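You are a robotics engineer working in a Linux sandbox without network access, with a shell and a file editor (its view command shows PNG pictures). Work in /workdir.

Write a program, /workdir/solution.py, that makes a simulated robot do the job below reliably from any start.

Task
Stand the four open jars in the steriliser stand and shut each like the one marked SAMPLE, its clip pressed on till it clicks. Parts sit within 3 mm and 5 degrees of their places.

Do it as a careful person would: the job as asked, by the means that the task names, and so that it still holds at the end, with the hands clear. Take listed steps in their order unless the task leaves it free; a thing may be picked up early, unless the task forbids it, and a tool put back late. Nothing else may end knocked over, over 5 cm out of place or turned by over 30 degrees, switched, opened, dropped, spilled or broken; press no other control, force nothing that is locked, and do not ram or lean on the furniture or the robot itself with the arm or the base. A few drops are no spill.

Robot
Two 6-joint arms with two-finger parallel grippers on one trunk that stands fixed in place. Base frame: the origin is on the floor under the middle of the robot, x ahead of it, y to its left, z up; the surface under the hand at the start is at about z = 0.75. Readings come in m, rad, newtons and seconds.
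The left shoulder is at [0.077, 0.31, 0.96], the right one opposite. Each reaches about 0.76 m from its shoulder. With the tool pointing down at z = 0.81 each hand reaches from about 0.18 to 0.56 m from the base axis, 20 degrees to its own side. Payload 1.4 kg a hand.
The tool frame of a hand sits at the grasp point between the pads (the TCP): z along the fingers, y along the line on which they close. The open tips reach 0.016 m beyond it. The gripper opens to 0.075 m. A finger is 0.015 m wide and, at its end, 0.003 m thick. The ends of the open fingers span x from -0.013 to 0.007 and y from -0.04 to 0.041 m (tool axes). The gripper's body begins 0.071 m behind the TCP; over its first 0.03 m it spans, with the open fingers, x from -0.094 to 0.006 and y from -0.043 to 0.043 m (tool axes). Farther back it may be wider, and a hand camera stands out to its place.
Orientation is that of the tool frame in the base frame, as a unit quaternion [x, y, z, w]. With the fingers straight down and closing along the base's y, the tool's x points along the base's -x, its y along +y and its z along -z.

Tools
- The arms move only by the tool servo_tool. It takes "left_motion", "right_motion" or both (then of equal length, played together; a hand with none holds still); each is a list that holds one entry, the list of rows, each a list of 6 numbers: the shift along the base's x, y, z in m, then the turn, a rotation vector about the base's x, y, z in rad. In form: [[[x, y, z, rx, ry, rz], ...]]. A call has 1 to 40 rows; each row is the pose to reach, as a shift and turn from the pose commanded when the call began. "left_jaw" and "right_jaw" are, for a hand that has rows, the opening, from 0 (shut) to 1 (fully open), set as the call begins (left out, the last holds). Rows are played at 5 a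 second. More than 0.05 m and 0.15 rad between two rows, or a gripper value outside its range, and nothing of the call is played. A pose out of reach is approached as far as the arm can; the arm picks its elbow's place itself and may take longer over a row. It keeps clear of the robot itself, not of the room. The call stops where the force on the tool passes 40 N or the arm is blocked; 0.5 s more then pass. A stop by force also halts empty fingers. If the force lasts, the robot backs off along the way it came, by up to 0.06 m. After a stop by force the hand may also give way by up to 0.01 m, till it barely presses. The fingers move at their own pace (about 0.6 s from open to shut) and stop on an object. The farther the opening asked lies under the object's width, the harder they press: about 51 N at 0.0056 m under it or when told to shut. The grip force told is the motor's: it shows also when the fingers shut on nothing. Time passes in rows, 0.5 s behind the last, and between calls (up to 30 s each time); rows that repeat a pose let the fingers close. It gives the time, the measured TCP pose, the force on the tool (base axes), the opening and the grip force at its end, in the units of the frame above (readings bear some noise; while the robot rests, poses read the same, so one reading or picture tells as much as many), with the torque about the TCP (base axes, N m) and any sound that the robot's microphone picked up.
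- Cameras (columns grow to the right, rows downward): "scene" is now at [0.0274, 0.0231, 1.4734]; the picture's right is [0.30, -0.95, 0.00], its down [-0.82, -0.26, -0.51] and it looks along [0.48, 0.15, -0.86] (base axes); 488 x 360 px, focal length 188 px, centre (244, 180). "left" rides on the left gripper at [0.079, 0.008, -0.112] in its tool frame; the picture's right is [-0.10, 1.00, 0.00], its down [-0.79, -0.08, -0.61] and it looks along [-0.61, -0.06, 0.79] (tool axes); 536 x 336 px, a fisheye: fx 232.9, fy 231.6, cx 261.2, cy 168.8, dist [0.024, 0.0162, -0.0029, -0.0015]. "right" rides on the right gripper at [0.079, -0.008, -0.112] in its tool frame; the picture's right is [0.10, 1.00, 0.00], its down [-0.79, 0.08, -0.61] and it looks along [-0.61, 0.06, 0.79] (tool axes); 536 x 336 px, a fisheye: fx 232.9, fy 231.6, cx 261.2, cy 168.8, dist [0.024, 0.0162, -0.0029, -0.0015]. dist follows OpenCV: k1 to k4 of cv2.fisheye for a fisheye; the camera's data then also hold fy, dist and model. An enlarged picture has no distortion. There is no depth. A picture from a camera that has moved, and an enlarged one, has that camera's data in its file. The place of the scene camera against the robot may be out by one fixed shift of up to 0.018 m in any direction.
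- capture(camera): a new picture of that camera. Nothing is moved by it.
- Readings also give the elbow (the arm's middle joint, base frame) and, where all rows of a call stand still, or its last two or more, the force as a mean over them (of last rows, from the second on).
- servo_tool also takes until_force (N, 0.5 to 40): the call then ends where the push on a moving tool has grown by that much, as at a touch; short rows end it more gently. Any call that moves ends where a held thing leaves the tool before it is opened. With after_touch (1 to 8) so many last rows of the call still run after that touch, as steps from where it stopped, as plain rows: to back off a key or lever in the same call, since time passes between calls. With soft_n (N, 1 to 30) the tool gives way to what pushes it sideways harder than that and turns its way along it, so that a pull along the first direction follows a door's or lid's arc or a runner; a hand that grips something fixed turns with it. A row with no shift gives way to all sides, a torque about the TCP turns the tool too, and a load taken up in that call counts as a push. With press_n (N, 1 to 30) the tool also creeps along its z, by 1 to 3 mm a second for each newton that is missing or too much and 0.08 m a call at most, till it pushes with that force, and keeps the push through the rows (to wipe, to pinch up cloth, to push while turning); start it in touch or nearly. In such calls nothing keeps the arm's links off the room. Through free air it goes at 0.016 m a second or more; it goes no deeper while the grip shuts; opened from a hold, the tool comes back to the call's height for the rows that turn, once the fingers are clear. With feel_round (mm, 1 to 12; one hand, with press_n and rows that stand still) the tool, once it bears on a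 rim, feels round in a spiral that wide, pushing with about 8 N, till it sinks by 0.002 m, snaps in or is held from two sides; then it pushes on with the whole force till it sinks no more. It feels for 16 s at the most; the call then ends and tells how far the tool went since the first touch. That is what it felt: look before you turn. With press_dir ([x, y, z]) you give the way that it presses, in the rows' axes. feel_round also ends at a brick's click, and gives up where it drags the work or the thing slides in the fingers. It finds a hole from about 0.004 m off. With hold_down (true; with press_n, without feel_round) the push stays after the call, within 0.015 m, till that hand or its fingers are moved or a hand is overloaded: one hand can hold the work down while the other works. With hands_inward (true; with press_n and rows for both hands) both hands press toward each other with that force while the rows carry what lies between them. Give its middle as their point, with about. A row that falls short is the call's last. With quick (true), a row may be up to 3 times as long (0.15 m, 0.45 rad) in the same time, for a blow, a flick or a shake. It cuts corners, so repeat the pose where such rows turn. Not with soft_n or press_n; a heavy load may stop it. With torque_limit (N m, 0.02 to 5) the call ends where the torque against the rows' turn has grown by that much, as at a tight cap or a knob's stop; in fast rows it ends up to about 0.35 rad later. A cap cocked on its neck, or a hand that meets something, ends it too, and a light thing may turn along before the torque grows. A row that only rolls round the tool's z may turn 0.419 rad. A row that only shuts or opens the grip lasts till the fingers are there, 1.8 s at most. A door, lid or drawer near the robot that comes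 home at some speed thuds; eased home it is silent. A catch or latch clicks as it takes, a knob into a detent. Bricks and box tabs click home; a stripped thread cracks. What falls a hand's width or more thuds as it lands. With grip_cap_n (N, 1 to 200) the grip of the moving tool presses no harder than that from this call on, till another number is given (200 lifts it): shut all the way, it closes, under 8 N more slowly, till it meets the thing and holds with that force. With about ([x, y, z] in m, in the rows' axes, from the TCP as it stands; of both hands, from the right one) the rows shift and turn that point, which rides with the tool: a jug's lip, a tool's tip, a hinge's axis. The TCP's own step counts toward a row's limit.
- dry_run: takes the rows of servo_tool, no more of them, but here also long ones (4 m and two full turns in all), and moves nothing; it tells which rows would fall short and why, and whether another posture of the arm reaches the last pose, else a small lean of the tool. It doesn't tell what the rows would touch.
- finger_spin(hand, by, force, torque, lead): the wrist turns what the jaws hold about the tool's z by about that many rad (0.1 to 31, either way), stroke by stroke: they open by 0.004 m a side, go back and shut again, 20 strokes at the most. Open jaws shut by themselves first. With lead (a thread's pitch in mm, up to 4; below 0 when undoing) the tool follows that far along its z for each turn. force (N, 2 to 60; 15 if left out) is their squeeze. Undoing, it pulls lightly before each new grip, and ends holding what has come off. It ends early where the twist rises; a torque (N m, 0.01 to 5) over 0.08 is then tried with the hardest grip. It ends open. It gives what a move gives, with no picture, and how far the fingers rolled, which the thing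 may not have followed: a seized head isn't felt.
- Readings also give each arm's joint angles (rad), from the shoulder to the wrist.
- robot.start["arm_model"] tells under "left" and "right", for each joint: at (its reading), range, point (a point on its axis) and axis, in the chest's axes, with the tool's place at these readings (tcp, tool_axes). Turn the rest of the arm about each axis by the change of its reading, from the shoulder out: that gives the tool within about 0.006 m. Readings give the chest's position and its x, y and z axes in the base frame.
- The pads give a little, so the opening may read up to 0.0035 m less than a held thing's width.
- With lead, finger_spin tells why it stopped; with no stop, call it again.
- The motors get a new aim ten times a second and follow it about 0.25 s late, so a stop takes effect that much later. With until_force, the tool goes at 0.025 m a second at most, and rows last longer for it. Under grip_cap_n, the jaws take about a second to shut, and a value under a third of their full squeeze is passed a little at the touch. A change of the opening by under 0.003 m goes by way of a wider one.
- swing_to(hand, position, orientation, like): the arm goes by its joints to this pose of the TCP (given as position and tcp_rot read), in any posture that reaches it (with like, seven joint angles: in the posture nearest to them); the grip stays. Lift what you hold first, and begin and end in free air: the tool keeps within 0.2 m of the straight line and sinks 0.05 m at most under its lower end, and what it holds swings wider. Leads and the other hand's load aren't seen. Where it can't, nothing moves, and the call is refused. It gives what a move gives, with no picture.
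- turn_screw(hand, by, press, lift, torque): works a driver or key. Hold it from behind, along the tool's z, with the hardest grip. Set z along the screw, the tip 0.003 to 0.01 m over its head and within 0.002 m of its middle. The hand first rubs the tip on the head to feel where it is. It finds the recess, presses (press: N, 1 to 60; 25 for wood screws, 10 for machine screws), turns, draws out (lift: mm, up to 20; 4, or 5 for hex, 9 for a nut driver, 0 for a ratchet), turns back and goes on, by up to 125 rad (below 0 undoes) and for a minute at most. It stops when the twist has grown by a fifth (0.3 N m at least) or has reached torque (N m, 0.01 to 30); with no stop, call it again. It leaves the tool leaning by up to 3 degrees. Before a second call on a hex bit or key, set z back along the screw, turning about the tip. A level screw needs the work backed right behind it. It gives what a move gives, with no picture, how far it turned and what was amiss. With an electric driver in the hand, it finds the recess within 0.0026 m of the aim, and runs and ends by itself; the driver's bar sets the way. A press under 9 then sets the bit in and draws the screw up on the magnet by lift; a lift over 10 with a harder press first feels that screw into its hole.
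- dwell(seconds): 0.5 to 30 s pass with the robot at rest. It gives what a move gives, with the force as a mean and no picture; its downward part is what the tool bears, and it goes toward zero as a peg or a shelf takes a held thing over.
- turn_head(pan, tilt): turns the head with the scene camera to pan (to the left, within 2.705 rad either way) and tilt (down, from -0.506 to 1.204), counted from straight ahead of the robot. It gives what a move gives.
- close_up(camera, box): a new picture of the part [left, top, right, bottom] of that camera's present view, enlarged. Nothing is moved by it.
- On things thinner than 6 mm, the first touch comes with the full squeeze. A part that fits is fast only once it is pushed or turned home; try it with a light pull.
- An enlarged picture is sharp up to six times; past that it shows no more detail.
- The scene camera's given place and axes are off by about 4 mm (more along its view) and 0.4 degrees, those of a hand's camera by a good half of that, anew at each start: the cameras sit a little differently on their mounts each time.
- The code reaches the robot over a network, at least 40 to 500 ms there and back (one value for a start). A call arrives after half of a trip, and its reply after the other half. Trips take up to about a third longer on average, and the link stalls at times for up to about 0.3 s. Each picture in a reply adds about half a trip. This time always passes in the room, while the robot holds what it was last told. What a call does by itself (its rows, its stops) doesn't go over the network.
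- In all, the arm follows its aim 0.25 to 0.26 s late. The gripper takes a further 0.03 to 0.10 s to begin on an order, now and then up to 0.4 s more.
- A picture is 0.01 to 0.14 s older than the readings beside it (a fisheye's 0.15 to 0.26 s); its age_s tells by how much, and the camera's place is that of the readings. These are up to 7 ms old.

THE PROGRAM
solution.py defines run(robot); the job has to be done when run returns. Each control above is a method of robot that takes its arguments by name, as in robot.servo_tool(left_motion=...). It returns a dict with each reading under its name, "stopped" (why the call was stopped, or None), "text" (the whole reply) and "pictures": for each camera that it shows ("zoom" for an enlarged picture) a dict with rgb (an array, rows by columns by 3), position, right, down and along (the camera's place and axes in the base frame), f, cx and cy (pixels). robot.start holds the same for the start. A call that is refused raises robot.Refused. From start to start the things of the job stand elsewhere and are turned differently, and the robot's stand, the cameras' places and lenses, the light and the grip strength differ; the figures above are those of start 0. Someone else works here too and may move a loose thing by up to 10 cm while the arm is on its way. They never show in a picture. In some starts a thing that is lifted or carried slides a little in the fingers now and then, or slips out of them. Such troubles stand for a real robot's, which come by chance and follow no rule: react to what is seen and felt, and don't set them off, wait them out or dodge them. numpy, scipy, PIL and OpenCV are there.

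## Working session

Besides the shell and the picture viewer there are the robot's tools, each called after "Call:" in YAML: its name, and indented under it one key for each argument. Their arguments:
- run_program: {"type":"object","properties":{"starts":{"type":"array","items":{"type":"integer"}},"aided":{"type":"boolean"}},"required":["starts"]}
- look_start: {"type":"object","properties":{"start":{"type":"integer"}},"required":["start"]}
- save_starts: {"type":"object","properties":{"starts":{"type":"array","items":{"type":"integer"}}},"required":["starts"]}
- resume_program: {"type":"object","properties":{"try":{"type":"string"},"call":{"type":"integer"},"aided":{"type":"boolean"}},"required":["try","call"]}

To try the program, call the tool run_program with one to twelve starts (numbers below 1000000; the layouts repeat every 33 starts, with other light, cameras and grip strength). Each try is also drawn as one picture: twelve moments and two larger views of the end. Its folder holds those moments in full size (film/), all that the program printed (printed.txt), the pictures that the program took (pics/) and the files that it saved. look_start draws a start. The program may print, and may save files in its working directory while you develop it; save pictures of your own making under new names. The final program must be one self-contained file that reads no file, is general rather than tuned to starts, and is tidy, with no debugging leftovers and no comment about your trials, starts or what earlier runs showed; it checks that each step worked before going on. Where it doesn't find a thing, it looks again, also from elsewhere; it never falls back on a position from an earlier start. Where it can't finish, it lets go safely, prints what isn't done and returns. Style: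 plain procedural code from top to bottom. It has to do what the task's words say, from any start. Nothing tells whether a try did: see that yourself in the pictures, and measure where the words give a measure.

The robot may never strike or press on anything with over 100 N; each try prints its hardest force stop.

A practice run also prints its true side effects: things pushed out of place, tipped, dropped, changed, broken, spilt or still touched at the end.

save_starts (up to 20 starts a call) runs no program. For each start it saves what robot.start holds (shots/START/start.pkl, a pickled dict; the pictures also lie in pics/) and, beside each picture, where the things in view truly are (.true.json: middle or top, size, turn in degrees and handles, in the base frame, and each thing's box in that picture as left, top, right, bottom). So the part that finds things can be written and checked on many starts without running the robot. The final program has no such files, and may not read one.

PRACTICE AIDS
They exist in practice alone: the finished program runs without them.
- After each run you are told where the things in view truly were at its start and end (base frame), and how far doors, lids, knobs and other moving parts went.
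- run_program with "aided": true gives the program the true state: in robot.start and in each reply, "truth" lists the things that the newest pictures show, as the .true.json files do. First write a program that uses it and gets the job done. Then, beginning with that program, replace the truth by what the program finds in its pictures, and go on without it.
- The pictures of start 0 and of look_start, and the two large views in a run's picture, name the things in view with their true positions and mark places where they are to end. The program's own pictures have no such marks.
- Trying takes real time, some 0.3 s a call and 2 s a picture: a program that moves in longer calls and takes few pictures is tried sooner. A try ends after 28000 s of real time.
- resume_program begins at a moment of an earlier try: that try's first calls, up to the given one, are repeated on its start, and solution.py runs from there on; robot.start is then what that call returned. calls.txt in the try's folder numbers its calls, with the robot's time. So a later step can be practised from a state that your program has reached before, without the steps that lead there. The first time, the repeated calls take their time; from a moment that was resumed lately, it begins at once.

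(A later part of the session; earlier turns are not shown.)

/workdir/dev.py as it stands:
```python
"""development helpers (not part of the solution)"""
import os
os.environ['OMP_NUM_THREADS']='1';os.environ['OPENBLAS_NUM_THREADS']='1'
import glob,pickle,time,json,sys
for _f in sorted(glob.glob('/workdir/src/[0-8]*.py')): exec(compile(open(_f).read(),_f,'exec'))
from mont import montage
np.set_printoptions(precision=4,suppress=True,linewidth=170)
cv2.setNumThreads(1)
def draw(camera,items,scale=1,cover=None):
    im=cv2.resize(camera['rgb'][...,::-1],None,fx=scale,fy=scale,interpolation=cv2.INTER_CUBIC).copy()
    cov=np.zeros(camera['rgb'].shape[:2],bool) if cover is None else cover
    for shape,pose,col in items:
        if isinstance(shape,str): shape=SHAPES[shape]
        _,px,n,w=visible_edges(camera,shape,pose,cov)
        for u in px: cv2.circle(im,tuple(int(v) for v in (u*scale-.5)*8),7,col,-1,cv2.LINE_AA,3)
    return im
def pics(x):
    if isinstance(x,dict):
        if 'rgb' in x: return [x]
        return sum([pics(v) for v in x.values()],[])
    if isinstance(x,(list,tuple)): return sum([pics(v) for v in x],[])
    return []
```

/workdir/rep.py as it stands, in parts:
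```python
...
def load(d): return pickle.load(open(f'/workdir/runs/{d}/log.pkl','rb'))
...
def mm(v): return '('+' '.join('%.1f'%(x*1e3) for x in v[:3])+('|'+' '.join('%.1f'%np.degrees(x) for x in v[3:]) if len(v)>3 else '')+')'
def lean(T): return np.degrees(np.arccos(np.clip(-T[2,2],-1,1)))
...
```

Call:
run_program:
  starts: [0,1,3,5,9,12,141,137,148,99,71,72]
  aided: true

```text
start 0: the program ran to its end; ended at 1768 s after 816 calls; force stops 0; side effects: none; picture: runs/036_start0/film.png
truly, at the start (base frame, m): steriliser stand middle [0.46, 0.16, 0.783], turned -90.0 degrees; ratatouille jar middle [0.28, 0.33, 0.799], turned 123.0 degrees; orange rubber ring middle [0.329, 0.525, 0.777], turned 90.0 degrees; glass jar lid middle [0.633, -0.086, 0.757], turned 78.0 degrees; ratatouille jar middle [0.37, 0.43, 0.799], turned -25.0 degrees; orange rubber ring middle [0.403, 0.525, 0.777], turned 105.0 degrees; glass jar lid middle [0.388, -0.21, 0.769], turned -55.0 degrees; ratatouille jar middle [0.635, 0.275, 0.787], turned 169.0 degrees; orange rubber ring middle [0.477, 0.525, 0.777], turned 120.0 degrees; glass jar lid middle [0.329, -0.105, 0.769], turned 2.0 degrees; ratatouille jar middle [0.49, 0.43, 0.799], turned 105.0 degrees; orange rubber ring middle [0.551, 0.525, 0.777], turned 135.0 degrees; glass jar lid middle [0.527, -0.125, 0.769], turned 60.0 degrees; steel spring clip middle [0.279, 0.129, 0.783], turned -55.0 degrees; steel spring clip middle [0.614, 0.074, 0.763], turned -95.0 degrees; steel spring clip middle [0.6, -0.006, 0.777], turned 41.0 degrees
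truly, at the end (base frame, m): steriliser stand middle [0.46, 0.16, 0.783], turned -90.0 degrees; ratatouille jar middle [0.28, 0.33, 0.799], turned 123.0 degrees; orange rubber ring middle [0.338, 0.581, 0.772], turned 82.0 degrees; glass jar lid middle [0.633, -0.086, 0.757], turned 78.0 degrees; ratatouille jar middle [0.37, 0.43, 0.799], turned -25.0 degrees; orange rubber ring middle [0.426, 0.574, 0.777], turned -117.0 degrees; glass jar lid middle [0.388, -0.21, 0.769], turned -55.0 degrees; ratatouille jar middle [0.635, 0.275, 0.787], turned 169.0 degrees; orange rubber ring middle [0.495, 0.549, 0.777], turned 42.0 degrees; glass jar lid middle [0.329, -0.105, 0.769], turned 2.0 degrees; ratatouille jar middle [0.49, 0.43, 0.799], turned 105.0 degrees; orange rubber ring middle [0.577, 0.528, 0.777], turned -116.0 degrees; glass jar lid middle [0.527, -0.125, 0.769], turned 60.0 degrees; steel spring clip middle [0.279, 0.129, 0.783], turned -55.0 degrees; steel spring clip middle [0.615, 0.074, 0.763], turned -94.0 degrees; steel spring clip middle [0.6, -0.006, 0.777], turned 41.0 degrees
0

start 1: the program ran to its end; ended at 1380 s after 775 calls; force stops 0; side effects: none; picture: runs/036_start1/film.png
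truly, at the start (base frame, m): steriliser stand middle [0.51, 0.06, 0.783], turned -90.0 degrees; ratatouille jar middle [0.388, 0.268, 0.799], turned -90.0 degrees; orange rubber ring middle [0.379, 0.425, 0.777], turned 90.0 degrees; glass jar lid middle [0.32, 0.146, 0.769], turned 158.0 degrees; ratatouille jar middle [0.32, 0.056, 0.799], turned 162.0 degrees; orange rubber ring middle [0.453, 0.425, 0.777], turned 105.0 degrees; glass jar lid middle [0.37, -0.205, 0.769], turned -90.0 degrees; ratatouille jar middle [0.695, 0.059, 0.787], turned -1.0 degrees; orange rubber ring middle [0.527, 0.425, 0.777], turned 120.0 degrees; glass jar lid middle [0.401, -0.294, 0.769], turned -132.0 degrees; ratatouille jar middle [0.54, 0.33, 0.799], turned 105.0 degrees; orange rubber ring middle [0.601, 0.425, 0.777], turned 135.0 degrees; glass jar lid middle [0.693, -0.028, 0.757], turned -135.0 degrees; steel spring clip middle [0.7, -0.223, 0.771], turned 143.0 degrees; steel spring clip middle [0.564, -0.197, 0.783], turned -65.0 degrees; steel spring clip middle [0.47, -0.138, 0.783], turned -170.0 degrees
truly, at the end (base frame, m): steriliser stand middle [0.51, 0.06, 0.783], turned -90.0 degrees; ratatouille jar middle [0.388, 0.268, 0.799], turned -90.0 degrees; orange rubber ring middle [0.585, 0.249, 0.763], turned -101.0 degrees; glass jar lid middle [0.32, 0.146, 0.769], turned 158.0 degrees; ratatouille jar middle [0.32, 0.056, 0.799], turned 162.0 degrees; orange rubber ring middle [0.482, 0.434, 0.777], turned -138.0 degrees; glass jar lid middle [0.37, -0.205, 0.769], turned -90.0 degrees; ratatouille jar middle [0.695, 0.059, 0.787], turned -1.0 degrees; orange rubber ring middle [0.544, 0.43, 0.777], turned 165.0 degrees; glass jar lid middle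 [0.401, -0.294, 0.769], turned -132.0 degrees; ratatouille jar middle [0.54, 0.33, 0.799], turned 105.0 degrees; orange rubber ring middle [0.618, 0.421, 0.777], turned -142.0 degrees; glass jar lid middle [0.693, -0.028, 0.757], turned -135.0 degrees; steel spring clip middle [0.7, -0.223, 0.771], turned 143.0 degrees; steel spring clip middle [0.564, -0.197, 0.783], turned -65.0 degrees; steel spring clip middle [0.47, -0.138, 0.783], turned -170.0 degrees
1

start 3: the program ran to its end; ended at 1288 s after 737 calls; force stops 0; side effects: none; picture: runs/036_start3/film.png
truly, at the start (base frame, m): steriliser stand middle [0.406, 0.11, 0.783], turned -90.0 degrees; ratatouille jar middle [0.337, 0.285, 0.799], turned -94.0 degrees; orange rubber ring middle [0.274, 0.474, 0.777], turned 90.0 degrees; glass jar lid middle [0.342, -0.177, 0.769], turned -173.0 degrees; ratatouille jar middle [0.241, 0.288, 0.799], turned -6.0 degrees; orange rubber ring middle [0.348, 0.475, 0.777], turned 105.0 degrees; glass jar lid middle [0.249, -0.093, 0.769], turned 110.0 degrees; ratatouille jar middle [0.578, 0.218, 0.787], turned -115.0 degrees; orange rubber ring middle [0.422, 0.475, 0.777], turned 120.0 degrees; glass jar lid middle [0.581, -0.105, 0.757], turned 142.0 degrees; ratatouille jar middle [0.222, 0.121, 0.799], turned 28.0 degrees; orange rubber ring middle [0.496, 0.475, 0.777], turned 135.0 degrees; glass jar lid middle [0.578, -0.206, 0.757], turned 180.0 degrees; steel spring clip middle [0.497, -0.071, 0.783], turned 119.0 degrees; steel spring clip middle [0.423, -0.138, 0.783], turned 82.0 degrees; steel spring clip middle [0.591, -0.013, 0.771], turned 121.0 degrees
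truly, at the end (base frame, m): steriliser stand middle [0.406, 0.11, 0.783], turned -90.0 degrees; ratatouille jar middle [0.338, 0.285, 0.799], turned -94.0 degrees; orange rubber ring middle [0.281, 0.491, 0.777], turned 118.0 degrees; glass jar lid middle [0.342, -0.177, 0.769], turned -173.0 degrees; ratatouille jar middle [0.242, 0.289, 0.799], turned -6.0 degrees; orange rubber ring middle [0.358, 0.49, 0.777], turned 172.0 degrees; glass jar lid middle [0.249, -0.092, 0.769], turned 110.0 degrees; ratatouille jar middle [0.578, 0.218, 0.787], turned -115.0 degrees; orange rubber ring middle [0.427, 0.488, 0.777], turned -157.0 degrees; glass jar lid middle [0.581, -0.105, 0.757], turned 142.0 degrees; ratatouille jar middle [0.222, 0.122, 0.799], turned 28.0 degrees; orange rubber ring middle [0.502, 0.491, 0.777], turned 80.0 degrees; glass jar lid middle [0.578, -0.206, 0.757], turned 180.0 degrees; steel spring clip middle [0.497, -0.071, 0.783], turned 119.0 degrees; steel spring clip middle [0.423, -0.138, 0.783], turned 82.0 degrees; steel spring clip middle [0.591, -0.013, 0.771], turned 121.0 degrees
0

start 5: the program ran to its end; ended at 1289 s after 718 calls; force stops 0; side effects: none; picture: runs/036_start5/film.png
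truly, at the start (base frame, m): steriliser stand middle [0.51, 0.06, 0.783], turned -90.0 degrees; ratatouille jar middle [0.443, 0.266, 0.799], turned -95.0 degrees; orange rubber ring middle [0.379, 0.425, 0.777], turned 90.0 degrees; glass jar lid middle [0.355, -0.095, 0.769], turned -169.0 degrees; ratatouille jar middle [0.331, 0.165, 0.799], turned 71.0 degrees; orange rubber ring middle [0.453, 0.425, 0.777], turned 105.0 degrees; glass jar lid middle [0.328, -0.193, 0.769], turned 33.0 degrees; ratatouille jar middle [0.597, 0.244, 0.799], turned 132.0 degrees; orange rubber ring middle [0.527, 0.425, 0.777], turned 120.0 degrees; glass jar lid middle [0.363, -0.297, 0.769], turned 0.0 degrees; ratatouille jar middle [0.676, 0.131, 0.787], turned 43.0 degrees; orange rubber ring middle [0.601, 0.425, 0.777], turned 135.0 degrees; glass jar lid middle [0.455, -0.205, 0.769], turned -90.0 degrees; steel spring clip middle [0.642, -0.148, 0.777], turned 16.0 degrees; steel spring clip middle [0.693, -0.212, 0.771], turned 81.0 degrees; steel spring clip middle [0.469, -0.267, 0.783], turned 175.0 degrees
truly, at the end (base frame, m): steriliser stand middle [0.51, 0.06, 0.783], turned -90.0 degrees; ratatouille jar middle [0.443, 0.266, 0.799], turned -95.0 degrees; orange rubber ring middle [0.387, 0.431, 0.777], turned 100.0 degrees; glass jar lid middle [0.355, -0.095, 0.769], turned -169.0 degrees; ratatouille jar middle [0.331, 0.165, 0.799], turned 71.0 degrees; orange rubber ring middle [0.464, 0.438, 0.777], turned 106.0 degrees; glass jar lid middle [0.328, -0.193, 0.769], turned 33.0 degrees; ratatouille jar middle [0.597, 0.244, 0.799], turned 132.0 degrees; orange rubber ring middle [0.547, 0.438, 0.777], turned -142.0 degrees; glass jar lid middle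 [0.363, -0.297, 0.769], turned 0.0 degrees; ratatouille jar middle [0.676, 0.131, 0.787], turned 43.0 degrees; orange rubber ring middle [0.612, 0.436, 0.777], turned -171.0 degrees; glass jar lid middle [0.455, -0.205, 0.769], turned -90.0 degrees; steel spring clip middle [0.642, -0.148, 0.777], turned 16.0 degrees; steel spring clip middle [0.693, -0.212, 0.771], turned 81.0 degrees; steel spring clip middle [0.469, -0.267, 0.783], turned 175.0 degrees
0

start 9: the program ran to its end; ended at 1564 s after 749 calls; force stops 0; side effects: none; picture: runs/036_start9/film.png
truly, at the start (base frame, m): steriliser stand middle [0.51, 0.11, 0.783], turned -90.0 degrees; ratatouille jar middle [0.381, 0.276, 0.799], turned 46.0 degrees; orange rubber ring middle [0.379, 0.475, 0.777], turned 90.0 degrees; glass jar lid middle [0.325, 0.128, 0.769], turned 148.0 degrees; ratatouille jar middle [0.42, 0.38, 0.799], turned -25.0 degrees; orange rubber ring middle [0.453, 0.475, 0.777], turned 105.0 degrees; glass jar lid middle [0.332, -0.145, 0.769], turned -117.0 degrees; ratatouille jar middle [0.598, 0.303, 0.799], turned 113.0 degrees; orange rubber ring middle [0.527, 0.475, 0.777], turned 120.0 degrees; glass jar lid middle [0.605, -0.109, 0.769], turned -20.0 degrees; ratatouille jar middle [0.7, 0.237, 0.787], turned -168.0 degrees; orange rubber ring middle [0.601, 0.475, 0.777], turned 135.0 degrees; glass jar lid middle [0.478, -0.175, 0.769], turned -128.0 degrees; steel spring clip middle [0.66, 0.01, 0.771], turned 81.0 degrees; steel spring clip middle [0.459, -0.081, 0.783], turned -158.0 degrees; steel spring clip middle [0.67, 0.148, 0.777], turned -3.0 degrees
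truly, at the end (base frame, m): steriliser stand middle [0.51, 0.11, 0.783], turned -90.0 degrees; ratatouille jar middle [0.381, 0.276, 0.799], turned 46.0 degrees; orange rubber ring middle [0.365, -0.011, 0.763], turned 81.0 degrees; glass jar lid middle [0.325, 0.128, 0.769], turned 148.0 degrees; ratatouille jar middle [0.42, 0.38, 0.799], turned -25.0 degrees; orange rubber ring middle [0.477, 0.522, 0.777], turned 152.0 degrees; glass jar lid middle [0.332, -0.145, 0.769], turned -117.0 degrees; ratatouille jar middle [0.598, 0.303, 0.799], turned 113.0 degrees; orange rubber ring middle [0.556, 0.522, 0.777], turned -127.0 degrees; glass jar lid middle [0.605, -0.109, 0.769], turned -20.0 degrees; ratatouille jar middle [0.7, 0.237, 0.787], turned -168.0 degrees; orange rubber ring middle [0.516, 0.382, 0.763], turned -152.0 degrees; glass jar lid middle [0.478, -0.175, 0.769], turned -128.0 degrees; steel spring clip middle [0.66, 0.01, 0.771], turned 81.0 degrees; steel spring clip middle [0.459, -0.081, 0.783], turned -158.0 degrees; steel spring clip middle [0.67, 0.148, 0.777], turned -3.0 degrees
1

start 12: the program ran to its end; ended at 1284 s after 701 calls; force stops 0; side effects: none; picture: runs/036_start12/film.png
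truly, at the start (base frame, m): steriliser stand middle [0.56, 0.16, 0.783], turned -90.0 degrees; ratatouille jar middle [0.459, 0.331, 0.799], turned -31.0 degrees; orange rubber ring middle [0.429, 0.525, 0.777], turned 90.0 degrees; glass jar lid middle [0.388, 0.239, 0.769], turned 65.0 degrees; ratatouille jar middle [0.47, 0.43, 0.799], turned -25.0 degrees; orange rubber ring middle [0.503, 0.525, 0.777], turned 105.0 degrees; glass jar lid middle [0.396, -0.119, 0.769], turned -162.0 degrees; ratatouille jar middle [0.552, 0.313, 0.799], turned -90.0 degrees; orange rubber ring middle [0.577, 0.525, 0.777], turned 120.0 degrees; glass jar lid middle [0.737, -0.155, 0.757], turned -131.0 degrees; ratatouille jar middle [0.728, 0.294, 0.787], turned -61.0 degrees; orange rubber ring middle [0.651, 0.525, 0.777], turned 135.0 degrees; glass jar lid middle [0.38, 0.14, 0.769], turned -178.0 degrees; steel spring clip middle [0.391, -0.184, 0.777], turned 176.0 degrees; steel spring clip middle [0.741, 0.042, 0.771], turned -129.0 degrees; steel spring clip middle [0.714, 0.146, 0.777], turned -138.0 degrees
truly, at the end (base frame, m): steriliser stand middle [0.56, 0.16, 0.783], turned -90.0 degrees; ratatouille jar middle [0.459, 0.331, 0.799], turned -31.0 degrees; orange rubber ring middle [0.426, 0.478, 0.775], turned 143.0 degrees; glass jar lid middle [0.388, 0.239, 0.769], turned 65.0 degrees; ratatouille jar middle [0.47, 0.43, 0.799], turned -25.0 degrees; orange rubber ring middle [0.519, 0.494, 0.777], turned 51.0 degrees; glass jar lid middle [0.396, -0.119, 0.769], turned -162.0 degrees; orange rubber ring middle [0.593, 0.504, 0.777], turned 68.0 degrees; glass jar lid middle [0.737, -0.155, 0.757], turned -131.0 degrees; ratatouille jar middle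 [0.728, 0.294, 0.787], turned -61.0 degrees; orange rubber ring middle [0.441, -0.048, 0.763], turned 102.0 degrees; glass jar lid middle [0.38, 0.14, 0.769], turned -178.0 degrees; steel spring clip middle [0.391, -0.184, 0.777], turned 176.0 degrees; steel spring clip middle [0.741, 0.042, 0.771], turned -129.0 degrees; steel spring clip middle [0.714, 0.146, 0.777], turned -138.0 degrees; steel spring clip middle [0.564, -0.025, 0.783], turned 8.0 degrees
3

start 141: the program ran to its end; ended at 1646 s after 792 calls; force stops 0; side effects: none; picture: runs/036_start141/film.png
truly, at the start (base frame, m): steriliser stand middle [0.51, 0.11, 0.783], turned -90.0 degrees; ratatouille jar middle [0.381, 0.276, 0.799], turned 46.0 degrees; orange rubber ring middle [0.379, 0.475, 0.777], turned 90.0 degrees; glass jar lid middle [0.325, 0.128, 0.769], turned 148.0 degrees; ratatouille jar middle [0.42, 0.38, 0.799], turned -25.0 degrees; orange rubber ring middle [0.453, 0.475, 0.777], turned 105.0 degrees; glass jar lid middle [0.332, -0.145, 0.769], turned -117.0 degrees; ratatouille jar middle [0.598, 0.303, 0.799], turned 113.0 degrees; orange rubber ring middle [0.527, 0.475, 0.777], turned 120.0 degrees; glass jar lid middle [0.605, -0.109, 0.769], turned -20.0 degrees; ratatouille jar middle [0.7, 0.237, 0.787], turned -168.0 degrees; orange rubber ring middle [0.601, 0.475, 0.777], turned 135.0 degrees; glass jar lid middle [0.478, -0.175, 0.769], turned -128.0 degrees; steel spring clip middle [0.66, 0.01, 0.771], turned 81.0 degrees; steel spring clip middle [0.459, -0.081, 0.783], turned -158.0 degrees; steel spring clip middle [0.67, 0.149, 0.777], turned -3.0 degrees
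truly, at the end (base frame, m): steriliser stand middle [0.51, 0.11, 0.783], turned -90.0 degrees; ratatouille jar middle [0.381, 0.276, 0.799], turned 46.0 degrees; orange rubber ring middle [0.391, 0.473, 0.777], turned 106.0 degrees; glass jar lid middle [0.325, 0.128, 0.769], turned 148.0 degrees; ratatouille jar middle [0.42, 0.38, 0.799], turned -25.0 degrees; orange rubber ring middle [0.465, 0.497, 0.777], turned 52.0 degrees; glass jar lid middle [0.332, -0.145, 0.769], turned -117.0 degrees; ratatouille jar middle [0.598, 0.303, 0.799], turned 113.0 degrees; orange rubber ring middle [0.539, 0.507, 0.777], turned 38.0 degrees; glass jar lid middle [0.605, -0.109, 0.769], turned -20.0 degrees; ratatouille jar middle [0.7, 0.237, 0.787], turned -168.0 degrees; orange rubber ring middle [0.611, 0.526, 0.777], turned 146.0 degrees; glass jar lid middle [0.478, -0.175, 0.769], turned -128.0 degrees; steel spring clip middle [0.66, 0.01, 0.771], turned 81.0 degrees; steel spring clip middle [0.459, -0.081, 0.783], turned -158.0 degrees; steel spring clip middle [0.67, 0.149, 0.777], turned -3.0 degrees
1

start 137: the program ran to its end; ended at 1412 s after 745 calls; force stops 0; side effects: none; picture: runs/036_start137/film.png
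truly, at the start (base frame, m): steriliser stand middle [0.51, 0.06, 0.783], turned -90.0 degrees; ratatouille jar middle [0.443, 0.266, 0.799], turned -95.0 degrees; orange rubber ring middle [0.379, 0.425, 0.777], turned 90.0 degrees; glass jar lid middle [0.355, -0.095, 0.769], turned -169.0 degrees; ratatouille jar middle [0.331, 0.165, 0.799], turned 71.0 degrees; orange rubber ring middle [0.453, 0.425, 0.777], turned 105.0 degrees; glass jar lid middle [0.328, -0.193, 0.769], turned 33.0 degrees; ratatouille jar middle [0.597, 0.244, 0.799], turned 132.0 degrees; orange rubber ring middle [0.527, 0.425, 0.777], turned 120.0 degrees; glass jar lid middle [0.363, -0.297, 0.769], turned 0.0 degrees; ratatouille jar middle [0.676, 0.131, 0.787], turned 43.0 degrees; orange rubber ring middle [0.601, 0.425, 0.777], turned 135.0 degrees; glass jar lid middle [0.455, -0.205, 0.769], turned -90.0 degrees; steel spring clip middle [0.642, -0.148, 0.777], turned 16.0 degrees; steel spring clip middle [0.693, -0.212, 0.771], turned 81.0 degrees; steel spring clip middle [0.469, -0.267, 0.783], turned 175.0 degrees
truly, at the end (base frame, m): steriliser stand middle [0.51, 0.06, 0.783], turned -90.0 degrees; ratatouille jar middle [0.443, 0.266, 0.799], turned -95.0 degrees; orange rubber ring middle [0.396, 0.431, 0.777], turned 84.0 degrees; glass jar lid middle [0.355, -0.095, 0.769], turned -169.0 degrees; ratatouille jar middle [0.331, 0.165, 0.799], turned 71.0 degrees; orange rubber ring middle [0.466, 0.434, 0.777], turned 101.0 degrees; glass jar lid middle [0.328, -0.193, 0.769], turned 33.0 degrees; ratatouille jar middle [0.597, 0.244, 0.799], turned 132.0 degrees; orange rubber ring middle [0.541, 0.428, 0.777], turned 176.0 degrees; glass jar lid middle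 [0.363, -0.297, 0.769], turned 0.0 degrees; ratatouille jar middle [0.676, 0.131, 0.787], turned 43.0 degrees; orange rubber ring middle [0.616, 0.433, 0.777], turned 14.0 degrees; glass jar lid middle [0.455, -0.205, 0.769], turned -90.0 degrees; steel spring clip middle [0.642, -0.148, 0.777], turned 16.0 degrees; steel spring clip middle [0.693, -0.212, 0.771], turned 81.0 degrees; steel spring clip middle [0.469, -0.267, 0.783], turned 175.0 degrees
0

start 148: the program ran to its end; ended at 1316 s after 764 calls; force stops 0; side effects: none; picture: runs/036_start148/film.png
truly, at the start (base frame, m): steriliser stand middle [0.436, 0.003, 0.783], turned -92.0 degrees; ratatouille jar middle [0.357, 0.208, 0.799], turned -95.0 degrees; orange rubber ring middle [0.279, 0.375, 0.777], turned 90.0 degrees; glass jar lid middle [0.221, -0.119, 0.769], turned -137.0 degrees; ratatouille jar middle [0.229, 0.172, 0.799], turned 140.0 degrees; orange rubber ring middle [0.353, 0.375, 0.777], turned 105.0 degrees; glass jar lid middle [0.228, -0.324, 0.769], turned 126.0 degrees; ratatouille jar middle [0.275, 0.038, 0.799], turned -161.0 degrees; orange rubber ring middle [0.427, 0.375, 0.777], turned 120.0 degrees; glass jar lid middle [0.376, -0.158, 0.769], turned -161.0 degrees; ratatouille jar middle [0.54, 0.209, 0.799], turned 1.0 degrees; orange rubber ring middle [0.501, 0.375, 0.777], turned 135.0 degrees; glass jar lid middle [0.569, -0.169, 0.764], turned -15.0 degrees; steel spring clip middle [0.329, -0.33, 0.783], turned -23.0 degrees; steel spring clip middle [0.455, -0.153, 0.783], turned 128.0 degrees; steel spring clip middle [0.572, -0.291, 0.771], turned 115.0 degrees
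truly, at the end (base frame, m): steriliser stand middle [0.436, 0.003, 0.783], turned -92.0 degrees; ratatouille jar middle [0.357, 0.208, 0.799], turned -95.0 degrees; orange rubber ring middle [0.293, 0.383, 0.777], turned -117.0 degrees; glass jar lid middle [0.221, -0.119, 0.769], turned -137.0 degrees; ratatouille jar middle [0.229, 0.172, 0.799], turned 140.0 degrees; orange rubber ring middle [0.472, 0.274, 0.763], turned 102.0 degrees; glass jar lid middle [0.228, -0.324, 0.769], turned 126.0 degrees; ratatouille jar middle [0.275, 0.038, 0.799], turned -161.0 degrees; orange rubber ring middle [0.437, 0.38, 0.777], turned 115.0 degrees; glass jar lid middle [0.376, -0.158, 0.769], turned -161.0 degrees; ratatouille jar middle [0.54, 0.209, 0.799], turned 1.0 degrees; orange rubber ring middle [0.507, 0.384, 0.777], turned -164.0 degrees; glass jar lid middle [0.57, -0.169, 0.764], turned -14.0 degrees; steel spring clip middle [0.329, -0.33, 0.783], turned -23.0 degrees; steel spring clip middle [0.455, -0.153, 0.783], turned 128.0 degrees; steel spring clip middle [0.572, -0.291, 0.771], turned 115.0 degrees
0

start 99: the program ran to its end; ended at 1521 s after 773 calls; force stops 0; side effects: none; picture: runs/036_start99/film.png
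truly, at the start (base frame, m): steriliser stand middle [0.46, 0.16, 0.783], turned -90.0 degrees; ratatouille jar middle [0.28, 0.33, 0.799], turned 123.0 degrees; orange rubber ring middle [0.329, 0.525, 0.777], turned 90.0 degrees; glass jar lid middle [0.633, -0.086, 0.757], turned 78.0 degrees; ratatouille jar middle [0.37, 0.43, 0.799], turned -25.0 degrees; orange rubber ring middle [0.403, 0.525, 0.777], turned 105.0 degrees; glass jar lid middle [0.388, -0.21, 0.769], turned -55.0 degrees; ratatouille jar middle [0.635, 0.275, 0.787], turned 169.0 degrees; orange rubber ring middle [0.477, 0.525, 0.777], turned 120.0 degrees; glass jar lid middle [0.329, -0.105, 0.769], turned 2.0 degrees; ratatouille jar middle [0.49, 0.43, 0.799], turned 105.0 degrees; orange rubber ring middle [0.551, 0.525, 0.777], turned 135.0 degrees; glass jar lid middle [0.527, -0.125, 0.769], turned 60.0 degrees; steel spring clip middle [0.279, 0.129, 0.783], turned -55.0 degrees; steel spring clip middle [0.614, 0.074, 0.763], turned -95.0 degrees; steel spring clip middle [0.6, -0.006, 0.777], turned 41.0 degrees
truly, at the end (base frame, m): steriliser stand middle [0.46, 0.16, 0.783], turned -90.0 degrees; ratatouille jar middle [0.28, 0.33, 0.799], turned 123.0 degrees; orange rubber ring middle [0.331, 0.528, 0.777], turned 91.0 degrees; glass jar lid middle [0.633, -0.086, 0.757], turned 78.0 degrees; ratatouille jar middle [0.37, 0.43, 0.799], turned -25.0 degrees; orange rubber ring middle [0.41, 0.532, 0.777], turned 105.0 degrees; glass jar lid middle [0.388, -0.21, 0.769], turned -55.0 degrees; ratatouille jar middle [0.635, 0.275, 0.787], turned 169.0 degrees; orange rubber ring middle [0.485, 0.531, 0.777], turned -98.0 degrees; glass jar lid middle [0.329, -0.105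, 0.769], turned 2.0 degrees; ratatouille jar middle [0.49, 0.43, 0.799], turned 105.0 degrees; orange rubber ring middle [0.375, 0.312, 0.763], turned 115.0 degrees; glass jar lid middle [0.527, -0.125, 0.769], turned 60.0 degrees; steel spring clip middle [0.279, 0.129, 0.783], turned -55.0 degrees; steel spring clip middle [0.615, 0.074, 0.763], turned -94.0 degrees; steel spring clip middle [0.6, -0.006, 0.777], turned 41.0 degrees
0

start 71: the program ran to its end; ended at 1259 s after 724 calls; force stops 0; side effects: none; picture: runs/036_start71/film.png
truly, at the start (base frame, m): steriliser stand middle [0.51, 0.06, 0.783], turned -90.0 degrees; ratatouille jar middle [0.443, 0.266, 0.799], turned -95.0 degrees; orange rubber ring middle [0.379, 0.425, 0.777], turned 90.0 degrees; glass jar lid middle [0.355, -0.095, 0.769], turned -169.0 degrees; ratatouille jar middle [0.331, 0.165, 0.799], turned 71.0 degrees; orange rubber ring middle [0.453, 0.425, 0.777], turned 105.0 degrees; glass jar lid middle [0.328, -0.193, 0.769], turned 33.0 degrees; ratatouille jar middle [0.597, 0.244, 0.799], turned 133.0 degrees; orange rubber ring middle [0.527, 0.425, 0.777], turned 120.0 degrees; glass jar lid middle [0.363, -0.297, 0.769], turned 0.0 degrees; ratatouille jar middle [0.676, 0.131, 0.787], turned 43.0 degrees; orange rubber ring middle [0.601, 0.425, 0.777], turned 135.0 degrees; glass jar lid middle [0.455, -0.205, 0.769], turned -90.0 degrees; steel spring clip middle [0.642, -0.148, 0.777], turned 16.0 degrees; steel spring clip middle [0.693, -0.212, 0.771], turned 82.0 degrees; steel spring clip middle [0.469, -0.267, 0.783], turned 175.0 degrees
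truly, at the end (base frame, m): steriliser stand middle [0.51, 0.06, 0.783], turned -90.0 degrees; ratatouille jar middle [0.443, 0.266, 0.799], turned -95.0 degrees; orange rubber ring middle [0.396, 0.436, 0.777], turned 165.0 degrees; glass jar lid middle [0.355, -0.095, 0.769], turned -169.0 degrees; ratatouille jar middle [0.331, 0.165, 0.799], turned 71.0 degrees; orange rubber ring middle [0.473, 0.447, 0.777], turned 50.0 degrees; glass jar lid middle [0.328, -0.193, 0.769], turned 33.0 degrees; ratatouille jar middle [0.597, 0.244, 0.799], turned 133.0 degrees; orange rubber ring middle [0.544, 0.449, 0.777], turned 179.0 degrees; glass jar lid middle [0.363, -0.297, 0.769], turned 0.0 degrees; ratatouille jar middle [0.676, 0.131, 0.787], turned 43.0 degrees; orange rubber ring middle [0.622, 0.45, 0.777], turned 72.0 degrees; glass jar lid middle [0.455, -0.205, 0.769], turned -90.0 degrees; steel spring clip middle [0.642, -0.148, 0.777], turned 16.0 degrees; steel spring clip middle [0.693, -0.212, 0.771], turned 82.0 degrees; steel spring clip middle [0.469, -0.267, 0.783], turned 175.0 degrees
1

start 72: the program ran to its end; ended at 1191 s after 703 calls; force stops 0; side effects: none; picture: runs/036_start72/film.png
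truly, at the start (base frame, m): steriliser stand middle [0.41, 0.01, 0.783], turned -90.0 degrees; ratatouille jar middle [0.455, 0.187, 0.799], turned 1.0 degrees; orange rubber ring middle [0.279, 0.375, 0.777], turned 90.0 degrees; glass jar lid middle [0.227, 0.067, 0.769], turned -137.0 degrees; ratatouille jar middle [0.242, 0.159, 0.799], turned 80.0 degrees; orange rubber ring middle [0.353, 0.375, 0.777], turned 105.0 degrees; glass jar lid middle [0.25, -0.297, 0.769], turned 38.0 degrees; ratatouille jar middle [0.58, 0.04, 0.787], turned 28.0 degrees; orange rubber ring middle [0.427, 0.375, 0.777], turned 120.0 degrees; glass jar lid middle [0.283, -0.209, 0.769], turned -13.0 degrees; ratatouille jar middle [0.621, 0.203, 0.778], turned -102.0 degrees; orange rubber ring middle [0.501, 0.375, 0.777], turned 135.0 degrees; glass jar lid middle [0.25, -0.12, 0.769], turned -78.0 degrees; steel spring clip middle [0.55, -0.265, 0.777], turned 83.0 degrees; steel spring clip middle [0.569, -0.321, 0.777], turned -5.0 degrees; steel spring clip middle [0.466, -0.161, 0.783], turned -167.0 degrees
truly, at the end (base frame, m): steriliser stand middle [0.41, 0.01, 0.783], turned -90.0 degrees; ratatouille jar middle [0.455, 0.187, 0.799], turned 1.0 degrees; orange rubber ring middle [0.296, 0.375, 0.777], turned 90.0 degrees; glass jar lid middle [0.227, 0.067, 0.769], turned -138.0 degrees; ratatouille jar middle [0.242, 0.159, 0.799], turned 80.0 degrees; orange rubber ring middle [0.371, 0.377, 0.777], turned 102.0 degrees; glass jar lid middle [0.25, -0.297, 0.769], turned 38.0 degrees; ratatouille jar middle [0.58, 0.04, 0.787], turned 28.0 degrees; orange rubber ring middle [0.444, 0.38, 0.777], turned -106.0 degrees; glass jar lid middle [0.283,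 -0.209, 0.769], turned -14.0 degrees; ratatouille jar middle [0.621, 0.203, 0.778], turned -102.0 degrees; orange rubber ring middle [0.516, 0.381, 0.777], turned -162.0 degrees; glass jar lid middle [0.25, -0.12, 0.769], turned -78.0 degrees; steel spring clip middle [0.55, -0.265, 0.777], turned 83.0 degrees; steel spring clip middle [0.569, -0.321, 0.777], turned -5.0 degrees; steel spring clip middle [0.466, -0.161, 0.783], turned -167.0 degrees
0
```

```bash
cd /workdir && cat > t65.py <<'E'
"""ring trial summary"""
from rep import *
import glob
tot=0;W=[]
for d in sorted(glob.glob('runs/%s*'%sys.argv[1])):
    L=load(d[5:]);k=-1;out=[];tr=None
    for e in L:
        t=e['tag']
        if t=='truth': tr=e['truth']
        if t=='move': mv=e;k+=1;st=0;w=None;tl=None;z0=z1=None;tot+=1;stops=''
        if k<0: continue
        if t=='call' and e['stopped']: stops+=' STOP:'+e['stopped'][:20]
        if t=='creep' and st==0: tg=e['target']
        if t=='crept' and st==0: z0=e['miss'][2]
        if t=='fit' and st==0 and tr:
            r=min([q for q in tr if 'rubber' in q['name']] or [dict(centre=[0,0,0],tilt=-1)],key=lambda q:np.linalg.norm(np.array(q['centre'])-e['pose'][:3,3]));tl=(r['centre'][2],r['tilt'])
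        if t=='play' and e['by']=='set_jaws' and st==0: st=1;w=e['opening']*1e3;z1=tg[2,3]-e['tip'][2,3];th=np.degrees(np.arccos(abs(e['tip'][0,1])))
        if t=='took':
            if w is not None: W.append((lean(mv['hold']),w,z0*1e3,z1*1e3,th))
            if not e['ok']: out.append('#%d n%d L%d NOTAKE w%s z%s/%s th%s %s%s'%(k,e['n'],round(lean(mv['hold'])),w and round(w,1),z0 and round(z0*1e3,1),z1 and round(z1*1e3,1),w is not None and round(th),tl,stops))
        if t=='put' and not e['ok']: out.append('#%d n%d L%d NOPUT w%.1f%s'%(k,e['n'],round(lean(mv['hold'])),w,stops))
    print(d[14:],k+1,' | '.join(out))
W=np.array(W);print(tot)
for l in np.unique(W[:,0].round()):
    s=W[W[:,0].round()==l];print(l,len(s),'w',np.percentile(s[:,1],[0,10,50,90]).round(1),'z0',np.percentile(s[:,2],[0,50,100]).round(1),'sink',np.percentile(s[:,3]-s[:,2],[0,50,90,100]).round(1))
E
python3 t65.py 036 | cut -c1-420
```

```text
0 22 
1 22 #8 n362 L40 NOPUT w5.4 | #10 n410 L20 NOTAKE w0.0 z-3.3/-6.1 th57 (0.763, 0) | #11 n431 L40 NOPUT w6.0
12 22 #15 n550 L40 NOPUT w4.4 | #16 n556 L0 NOTAKE wNone zNone/None thFalse (0.774, 19) | #18 n603 L10 NOTAKE wNone zNone/None thFalse (0.777, 0) | #19 n618 L40 NOTAKE wNone zNone/None thFalse (0.777, 0)
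137 22 
141 22 #15 n544 L40 NOTAKE wNone zNone/None thFalse (0.777, 0)
148 22 #21 n754 L10 NOPUT w4.8
3 22 
5 22 
71 22 #15 n544 L25 NOTAKE wNone zNone/None thFalse (0.777, 0)
72 22 
9 22 #1 n86 L30 NOTAKE wNone zNone/None thFalse (0.777, 0) | #4 n218 L15 NOPUT w4.4 | #7 n327 L35 NOPUT w5.4
99 22 #3 n186 L15 NOPUT w4.7
264
0.0 27 w [5.4 5.4 5.8 6.1] z0 [-3.8 -3.1 -2.5] sink [-0.4  0.   0.2  0.2]
5.0 32 w [5.3 5.4 6.  6.1] z0 [-3.7 -3.1 -0.6] sink [-0.9 -0.1  0.3  0.6]
10.0 34 w [4.4 4.6 5.5 6.1] z0 [-4.9 -3.3 -1.8] sink [-1.8 -0.1  0.2  1.8]
15.0 32 w [4.2 4.4 5.2 6.1] z0 [-4.  -3.  -0.4] sink [-1.8 -0.2  0.6  1.3]
20.0 38 w [0.  4.3 4.6 5.6] z0 [-4.  -3.1 -0. ] sink [-3.1 -0.2  0.1  0.9]
25.0 23 w [4.2 4.4 4.6 5.4] z0 [-3.8 -2.9 -1.4] sink [-2.3 -0.3  0.   0.1]
30.0 40 w [4.3 4.3 4.6 5.3] z0 [-3.7 -3.1  0.7] sink [-4.3 -0.2  0.1  0.4]
35.0 22 w [4.1 4.4 4.6 5.1] z0 [-4.3 -3.2  0.3] sink [-0.9 -0.   0.2  0.5]
40.0 10 w [4.4 4.4 4.4 5.5] z0 [-4.3 -3.5  1.4] sink [-5.5  0.   0.5  0.8]
```

```bash
cd /workdir && for a in "12 15" "12 16" "12 18" "12 19" "141 15" "71 15" "9 1" "1 8" "1 11" "148 21" "9 4" "9 7" "99 3"; do set -- $a; echo "== $a"; python3 rep.py 036_start$1 $2 $2 | cut -c1-150 | grep -v "^$" | head -16; done
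```

```text
== 12 15
#15 n510 t923 ring left 40° [668. 535. 779.]->[668. 535. 779.] rest cost 0.0 cpu 0
  fit516 refit ring 0.86 (4.5 -1.1 -3.4|-0.3 0.2 0.4)
  fit522 refit ring 0.86 (0.3 0.1 0.1|0.1 0.0 0.2)
  creep (1.9 1.4 -25.3) (1.4 0.6 -7.4) (-1.2 0.6 -1.2) rot [0.  0.6 0.2]
  creep (-1.2 0.6 -7.7) (-3.7 -2.0 -6.3) (-2.5 -1.6 0.2) rot [-0.2  1.   0.1]
  took True 4.2
  fit534 held_part ring 0.87 (3.1 3.9 -4.6|3.0 -3.2 5.3)
  fit540 held_part ring 0.85 (-0.1 0.2 -0.1|0.2 0.3 0.1)
  creep (0.4 -0.3 -32.1) (1.1 -1.2 -8.4) (-0.4 1.0 -2.1) (-0.6 1.1 -0.6) (-1.0 0.5 -1.0) rot [ 0.6 -0.2 -0.6]
  creep (-1.0 0.5 -5.0) (-0.4 1.6 -2.3) (-0.6 1.3 -2.0) rot [ 0.8 -0.4 -0.4]
   lower True
  fit550 refit ring 0.87 (1.8 -2.4 0.9|-3.0 4.1 -1.4)
  put False (451.7 -49.2 765.3) (-72.7 -164.1 -64.2)
== 12 16
#16 n550 t1004 ring left 0° [444. 534. 778.]->[444. 534. 778.] rest cost 0.0 cpu 0
  fit556 refit ring 0.10 (-1.5 3.6 2.1|6.3 -0.6 -1.4)
  took False 17.2
== 12 18
#18 n597 t1091 ring left 10° [524. 533. 779.]->[524. 533. 779.] rest cost 0.0 cpu 0
  fit603 refit ring 0.16 (-2.1 -6.0 0.2|0.9 -0.5 0.7)
  took False 17.4
== 12 19
#19 n613 t1118 ring left 40° [597. 532. 779.]->[597. 532. 779.] rest cost 0.0 cpu 0
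  fit618 refit ring 0.20 (1.1 -5.9 -4.5|-3.3 -1.3 0.2)
  took False 17.4
== 141 15
#15 n538 t1122 ring left 40° [602. 508. 778.]->[602. 508. 778.] rest cost 0.0 cpu 0
  fit544 refit ring 0.34 (-9.1 9.6 3.1|-2.7 -1.9 -0.7)
  took False 16.9
== 71 15
#15 n538 t936 ring left 25° [610. 445. 777.]->[610. 445. 777.] rest cost 0.0 cpu 0
  fit544 refit ring 0.89 (4.5 6.1 -1.3|-0.3 0.1 0.4)
  took False 17.2
== 9 1
#1 n80 t174 ring left 29° [458. 479. 776.]->[458. 479. 776.] rest cost 0.0 cpu 0
  fit86 refit ring 0.19 (1.8 2.5 2.5|-3.2 -1.0 1.0)
  took False 17.3
== 1 8
#8 n323 t574 ring left 40° [393. 430. 777.]->[393. 430. 777.] rest cost 0.0 cpu 0
  fit329 refit ring 0.85 (0.6 5.0 -2.9|1.1 1.8 3.5)
  fit335 refit ring 0.86 (-0.2 0.0 -0.1|0.1 0.1 0.3)
  creep (1.2 0.9 -29.7) (-0.2 0.5 -8.3) (-0.6 -1.3 -2.0) (-0.6 0.6 -0.6) rot [0.3 0.7 0.3]
  creep (-0.6 0.6 -7.1) (0.8 -0.5 -0.2) rot [0.5 0.1 0. ]
  took True 5.4
  fit347 held_part ring 0.88 (-1.6 1.7 1.5|-1.5 -4.6 2.2)
  fit353 held_part ring 0.82 (-0.0 -0.1 0.1|-0.1 0.2 1.0)
  creep (0.6 0.6 -31.4) (0.0 0.8 -9.4) (-2.9 -0.9 -2.6) (-2.1 0.6 -0.3) rot [ 0.5  0.1 -0.2]
  creep (-2.1 0.6 -4.3) (-1.0 0.5 -1.4) (-0.9 -0.0 -0.5) rot [ 0.4 -0.3 -0.3]
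   lower True
  fit362 refit ring 0.36 (0.6 -4.8 -1.7|7.6 4.9 3.2)
  put False (610.5 243.2 762.9) (40.1 131.7 -66.6)
== 1 11
#11 n410 t733 ring left 40° [630. 425. 778.]->[630. 425. 778.] rest cost 0.0 cpu 0
  fit416 refit ring 0.89 (1.6 2.9 -4.0|-0.2 0.1 -0.9)
  fit421 refit ring 0.89 (-0.0 -0.2 -0.1|0.0 0.0 -0.2)
  creep (-0.2 0.5 -31.3) (2.0 0.6 -7.4) (0.4 -0.3 -0.7) rot [ 0.   0.1 -0.3]
  creep (0.4 -0.3 -7.2) (-3.7 -1.5 -6.2) (-0.5 -1.0 1.4) rot [ 1.1  0.  -1.5]
  took True 6.0
  fit431 refit ring 0.89 (-1.9 0.4 1.9|0.1 -0.3 -2.9)
  put False (629.9 428.1 778.0) (59.7 316.5 -51.5)
== 148 21
#21 n712 t1233 ring left 10° [352. 384. 777.]->[352. 384. 777.] rest cost 0.0 cpu 0
  fit718 refit ring 0.79 (-0.1 1.2 -2.5|-0.3 0.1 0.4)
  creep (0.3 1.8 -32.4) (1.3 0.5 -9.0) (-2.8 -0.3 -1.8) (-2.0 -1.6 -1.0) (-2.2 -1.2 -1.0) (-2.3 -1.2 -1.0) (-2.3 -1.3 -1.0) rot [ 0.1  1.2 -0.6]
  creep (-2.3 -1.3 -7.5) (-2.0 0.3 -3.8) (-1.6 -0.3 -3.5) rot [ 1.   0.9 -0.8]
  took True 4.8
  fit734 held_part ring 0.27 (-1.1 -1.2 -0.4|-0.6 -0.7 -1.3)
  fit740 held_part ring 0.81 (0.2 -0.4 -2.0|-1.6 3.8 -0.1)
  fit746 held_part ring 0.78 (0.2 0.0 -0.4|0.3 0.5 0.2)
  creep (0.1 -0.7 -31.4) (-0.3 0.4 -8.8) (-1.4 -1.1 -2.9) (0.2 0.1 0.2) rot [ 0.5 -0.6 -0.2]
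  creep (0.2 0.1 -3.8) (0.4 -0.1 -0.2) rot [ 0.3 -0.8 -0.2]
   lower True
  fit754 refit ring 0.18 (-0.2 -2.0 -0.6|0.2 -1.6 -2.0)
  put False (462.4 279.2 776.5) (-21.3 229.2 -53.0)
== 9 4
#4 n185 t393 ring left 14° [385. 480. 771.]->[385. 480. 771.] rest cost 0.0 cpu 0
  fit191 refit ring 0.85 (1.1 0.8 -2.0|0.1 -0.8 -0.2)
  creep (0.9 0.6 -33.7) (-0.5 -0.4 -10.4) (-0.1 -0.0 -0.9) rot [ 0.1 -0.1 -0. ]
  creep (-0.1 -0.0 -7.4) (-1.7 -1.2 -4.5) (-2.4 -1.6 -3.7) rot [-0.1  0.2 -0.1]
  took True 4.4
  fit203 held_part ring 0.87 (0.4 -0.3 1.2|-1.7 4.4 1.9)
  fit209 held_part ring 0.87 (0.1 -0.1 -0.3|0.2 -0.3 2.2)
  creep (-0.2 0.6 -32.3) (0.5 0.5 -10.1) (0.6 -1.3 0.5) (-0.0 0.5 -0.2) rot [ 0.4 -0.1 -1. ]
  creep (-0.0 0.5 -4.2) (-1.4 1.3 -2.5) (-1.3 1.2 -2.3) rot [ 0.5  0.1 -1. ]
   lower True
  fit218 refit ring 0.83 (1.1 -2.4 2.4|-0.4 -0.4 0.8)
  put False (370.2 -9.4 764.4) (-102.2 -73.7 -65.1)
== 9 7
#7 n278 t588 ring left 35° [623. 508. 778.]->[623. 508. 778.] rest cost 0.0 cpu 0
  fit283 refit ring 0.89 (3.6 3.6 -2.4|-0.3 0.1 0.2)
  fit289 refit ring 0.88 (0.2 -0.1 -0.2|0.0 -0.1 -0.1)
  creep (1.1 1.9 -30.4) (2.0 0.4 -5.2) (-2.1 -1.0 -4.6) (-0.8 -0.3 0.7) rot [0.2 0.5 0.2]
  creep (-0.8 -0.3 -5.8) (1.8 -0.1 3.1) rot [ 0.4 -0.4  0.3]
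  fit300 refit ring 0.89 (0.2 0.0 -0.0|0.1 -0.0 -0.0)
  creep (0.5 0.6 -26.3) (2.7 0.2 -5.4) (-2.2 -0.6 -5.2) (-1.1 -0.8 0.1) rot [-0.   0.3  0.1]
  creep (-1.1 -0.8 -6.4) (0.5 0.1 0.3) rot [ 0.3 -0.3  0.1]
  took True 5.4
  fit312 held_part ring 0.85 (0.9 -1.4 -0.8|0.9 -0.9 3.7)
  fit318 held_part ring 0.82 (0.2 -0.4 -0.1|-0.1 -0.7 0.5)
  creep (0.2 0.5 -32.3) (0.3 0.5 -8.3) (-1.6 -0.5 -2.5) (0.2 -0.2 0.5) rot [0.  0.4 0.5]
  creep (0.2 -0.2 -3.5) (-0.5 -0.4 -3.2) (-0.8 -0.4 -3.0) rot [0.1 0.6 0.4]
   lower True
  fit327 refit ring 0.89 (0.1 0.8 1.1|-0.3 1.5 -0.5)
  put False (515.8 385.0 763.8) (47.3 223.3 -65.7)
== 99 3
#3 n146 t291 ring left 14° [543. 530. 776.]->[543. 530. 776.] rest cost 0.0 cpu 0
  fit152 refit ring 0.77 (-3.8 3.4 -0.1|-0.8 1.4 0.3)
  creep (-1.7 3.9 -26.0) (1.1 0.5 -8.0) (0.2 0.5 0.2) rot [-0.5  1.4 -0.2]
  creep (0.2 0.5 -6.3) (-1.9 -0.5 -2.8) (-1.6 -0.7 -2.6) rot [-0.5  1.7 -1.2]
  took True 4.7
  fit164 held_part ring 0.28 (2.6 -1.1 4.3|8.7 2.6 -1.6)
  fit170 held_part ring 0.78 (-0.3 0.7 -2.5|-4.8 1.9 1.8)
  fit176 held_part ring 0.78 (-0.5 0.6 -1.9|-4.1 1.0 2.2)
  creep (0.7 -0.4 -30.0) (-1.1 -0.7 -10.5) (-2.0 0.2 -1.1) (-1.8 0.0 -0.8) (-1.7 0.2 -0.9) rot [ 3.  -0.3 -1.6]
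  creep (-1.7 0.2 -4.9) (-0.9 0.1 -1.4) (-0.4 -0.0 -0.2) rot [ 2.9 -0.9 -1.6]
   lower True
  fit186 refit ring 0.27 (-3.6 1.0 -0.1|-0.6 -4.0 0.0)
  put False (359.6 314.2 763.1) (-45.3 103.2 -66.4)
```

```bash
cd /workdir && cat > t66.py <<'E'
"""rack motion in takes and puts"""
from rep import *
import glob
T=[];P=[]
for d in sorted(glob.glob('runs/%s*'%sys.argv[1])):
    L=load(d[5:]);k=-1;snap=None;phase=None
    for e in L:
        t=e['tag']
        if t=='move': k+=1;mv=e
        if t=='took': phase='take'
        if t=='play' and e['by']=='set_jaws' and phase is None: phase='put'
        if t=='truth':
            R={round(q['yaw']/6):np.array(q['centre']) for q in e['truth'] if 'rubber' in q['name'] and abs(q['centre'][2]-.777)<.003}
            R=[np.array(q['centre']) for q in e['truth'] if 'rubber' in q['name'] and abs(q['centre'][2]-.777)<.003 and k>=0 and np.linalg.norm(np.array(q['centre'])-mv['pose'][:3,3])>.045]
            if snap and R and phase and k>=0:
                m=[min(np.linalg.norm(r-s) for s in snap) for r in R];m=[x for x in m if x<.06]
                if m: (T if phase=='take' else P).append((max(m)*1e3,d[14:],k,e['n'],round(lean(mv['hold'])),mm(mv['pose'][:3,3])))
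            snap=[np.array(q['centre']) for q in e['truth'] if 'rubber' in q['name']];phase=None
for X in (T,P):
    X.sort(key=lambda r:-r[0]);print(len(X),np.percentile([r[0] for r in X],[50,75,90,95]).round(1))
    for r in X[:10]: print('  %.0f'%r[0],*r[1:])
E
python3 t66.py 036
```

```text
264 [1.4 2.2 4.5 6.3]
  42 9 0 73 35 (383.2 478.5 776.0)
  33 12 15 534 40 (668.4 535.0 779.5)
  24 141 12 468 30 (377.6 482.2 777.1)
  15 0 12 472 5 (331.4 536.1 777.0)
  13 71 8 317 30 (386.2 422.3 776.6)
  11 0 15 572 30 (562.4 527.2 778.3)
  10 141 0 73 25 (371.0 482.2 776.0)
  10 0 19 722 25 (582.9 526.4 777.8)
  9 1 0 73 30 (390.0 429.4 776.0)
  9 141 4 214 20 (369.4 483.0 777.0)
257 [0.  1.4 2.8 4. ]
  6 71 9 369 5 (459.2 423.8 776.8)
  5 12 4 215 20 (433.0 531.7 778.3)
  5 0 12 482 5 (331.4 536.1 777.0)
  5 3 12 458 5 (283.0 495.4 776.8)
  5 71 14 538 15 (534.8 443.8 776.7)
  4 148 1 122 20 (345.2 376.9 776.0)
  4 1 5 253 5 (474.1 430.7 777.6)
  4 141 21 792 35 (447.2 509.1 777.3)
  4 0 3 193 20 (561.8 523.4 776.0)
  4 0 4 218 0 (334.7 523.8 776.8)
```

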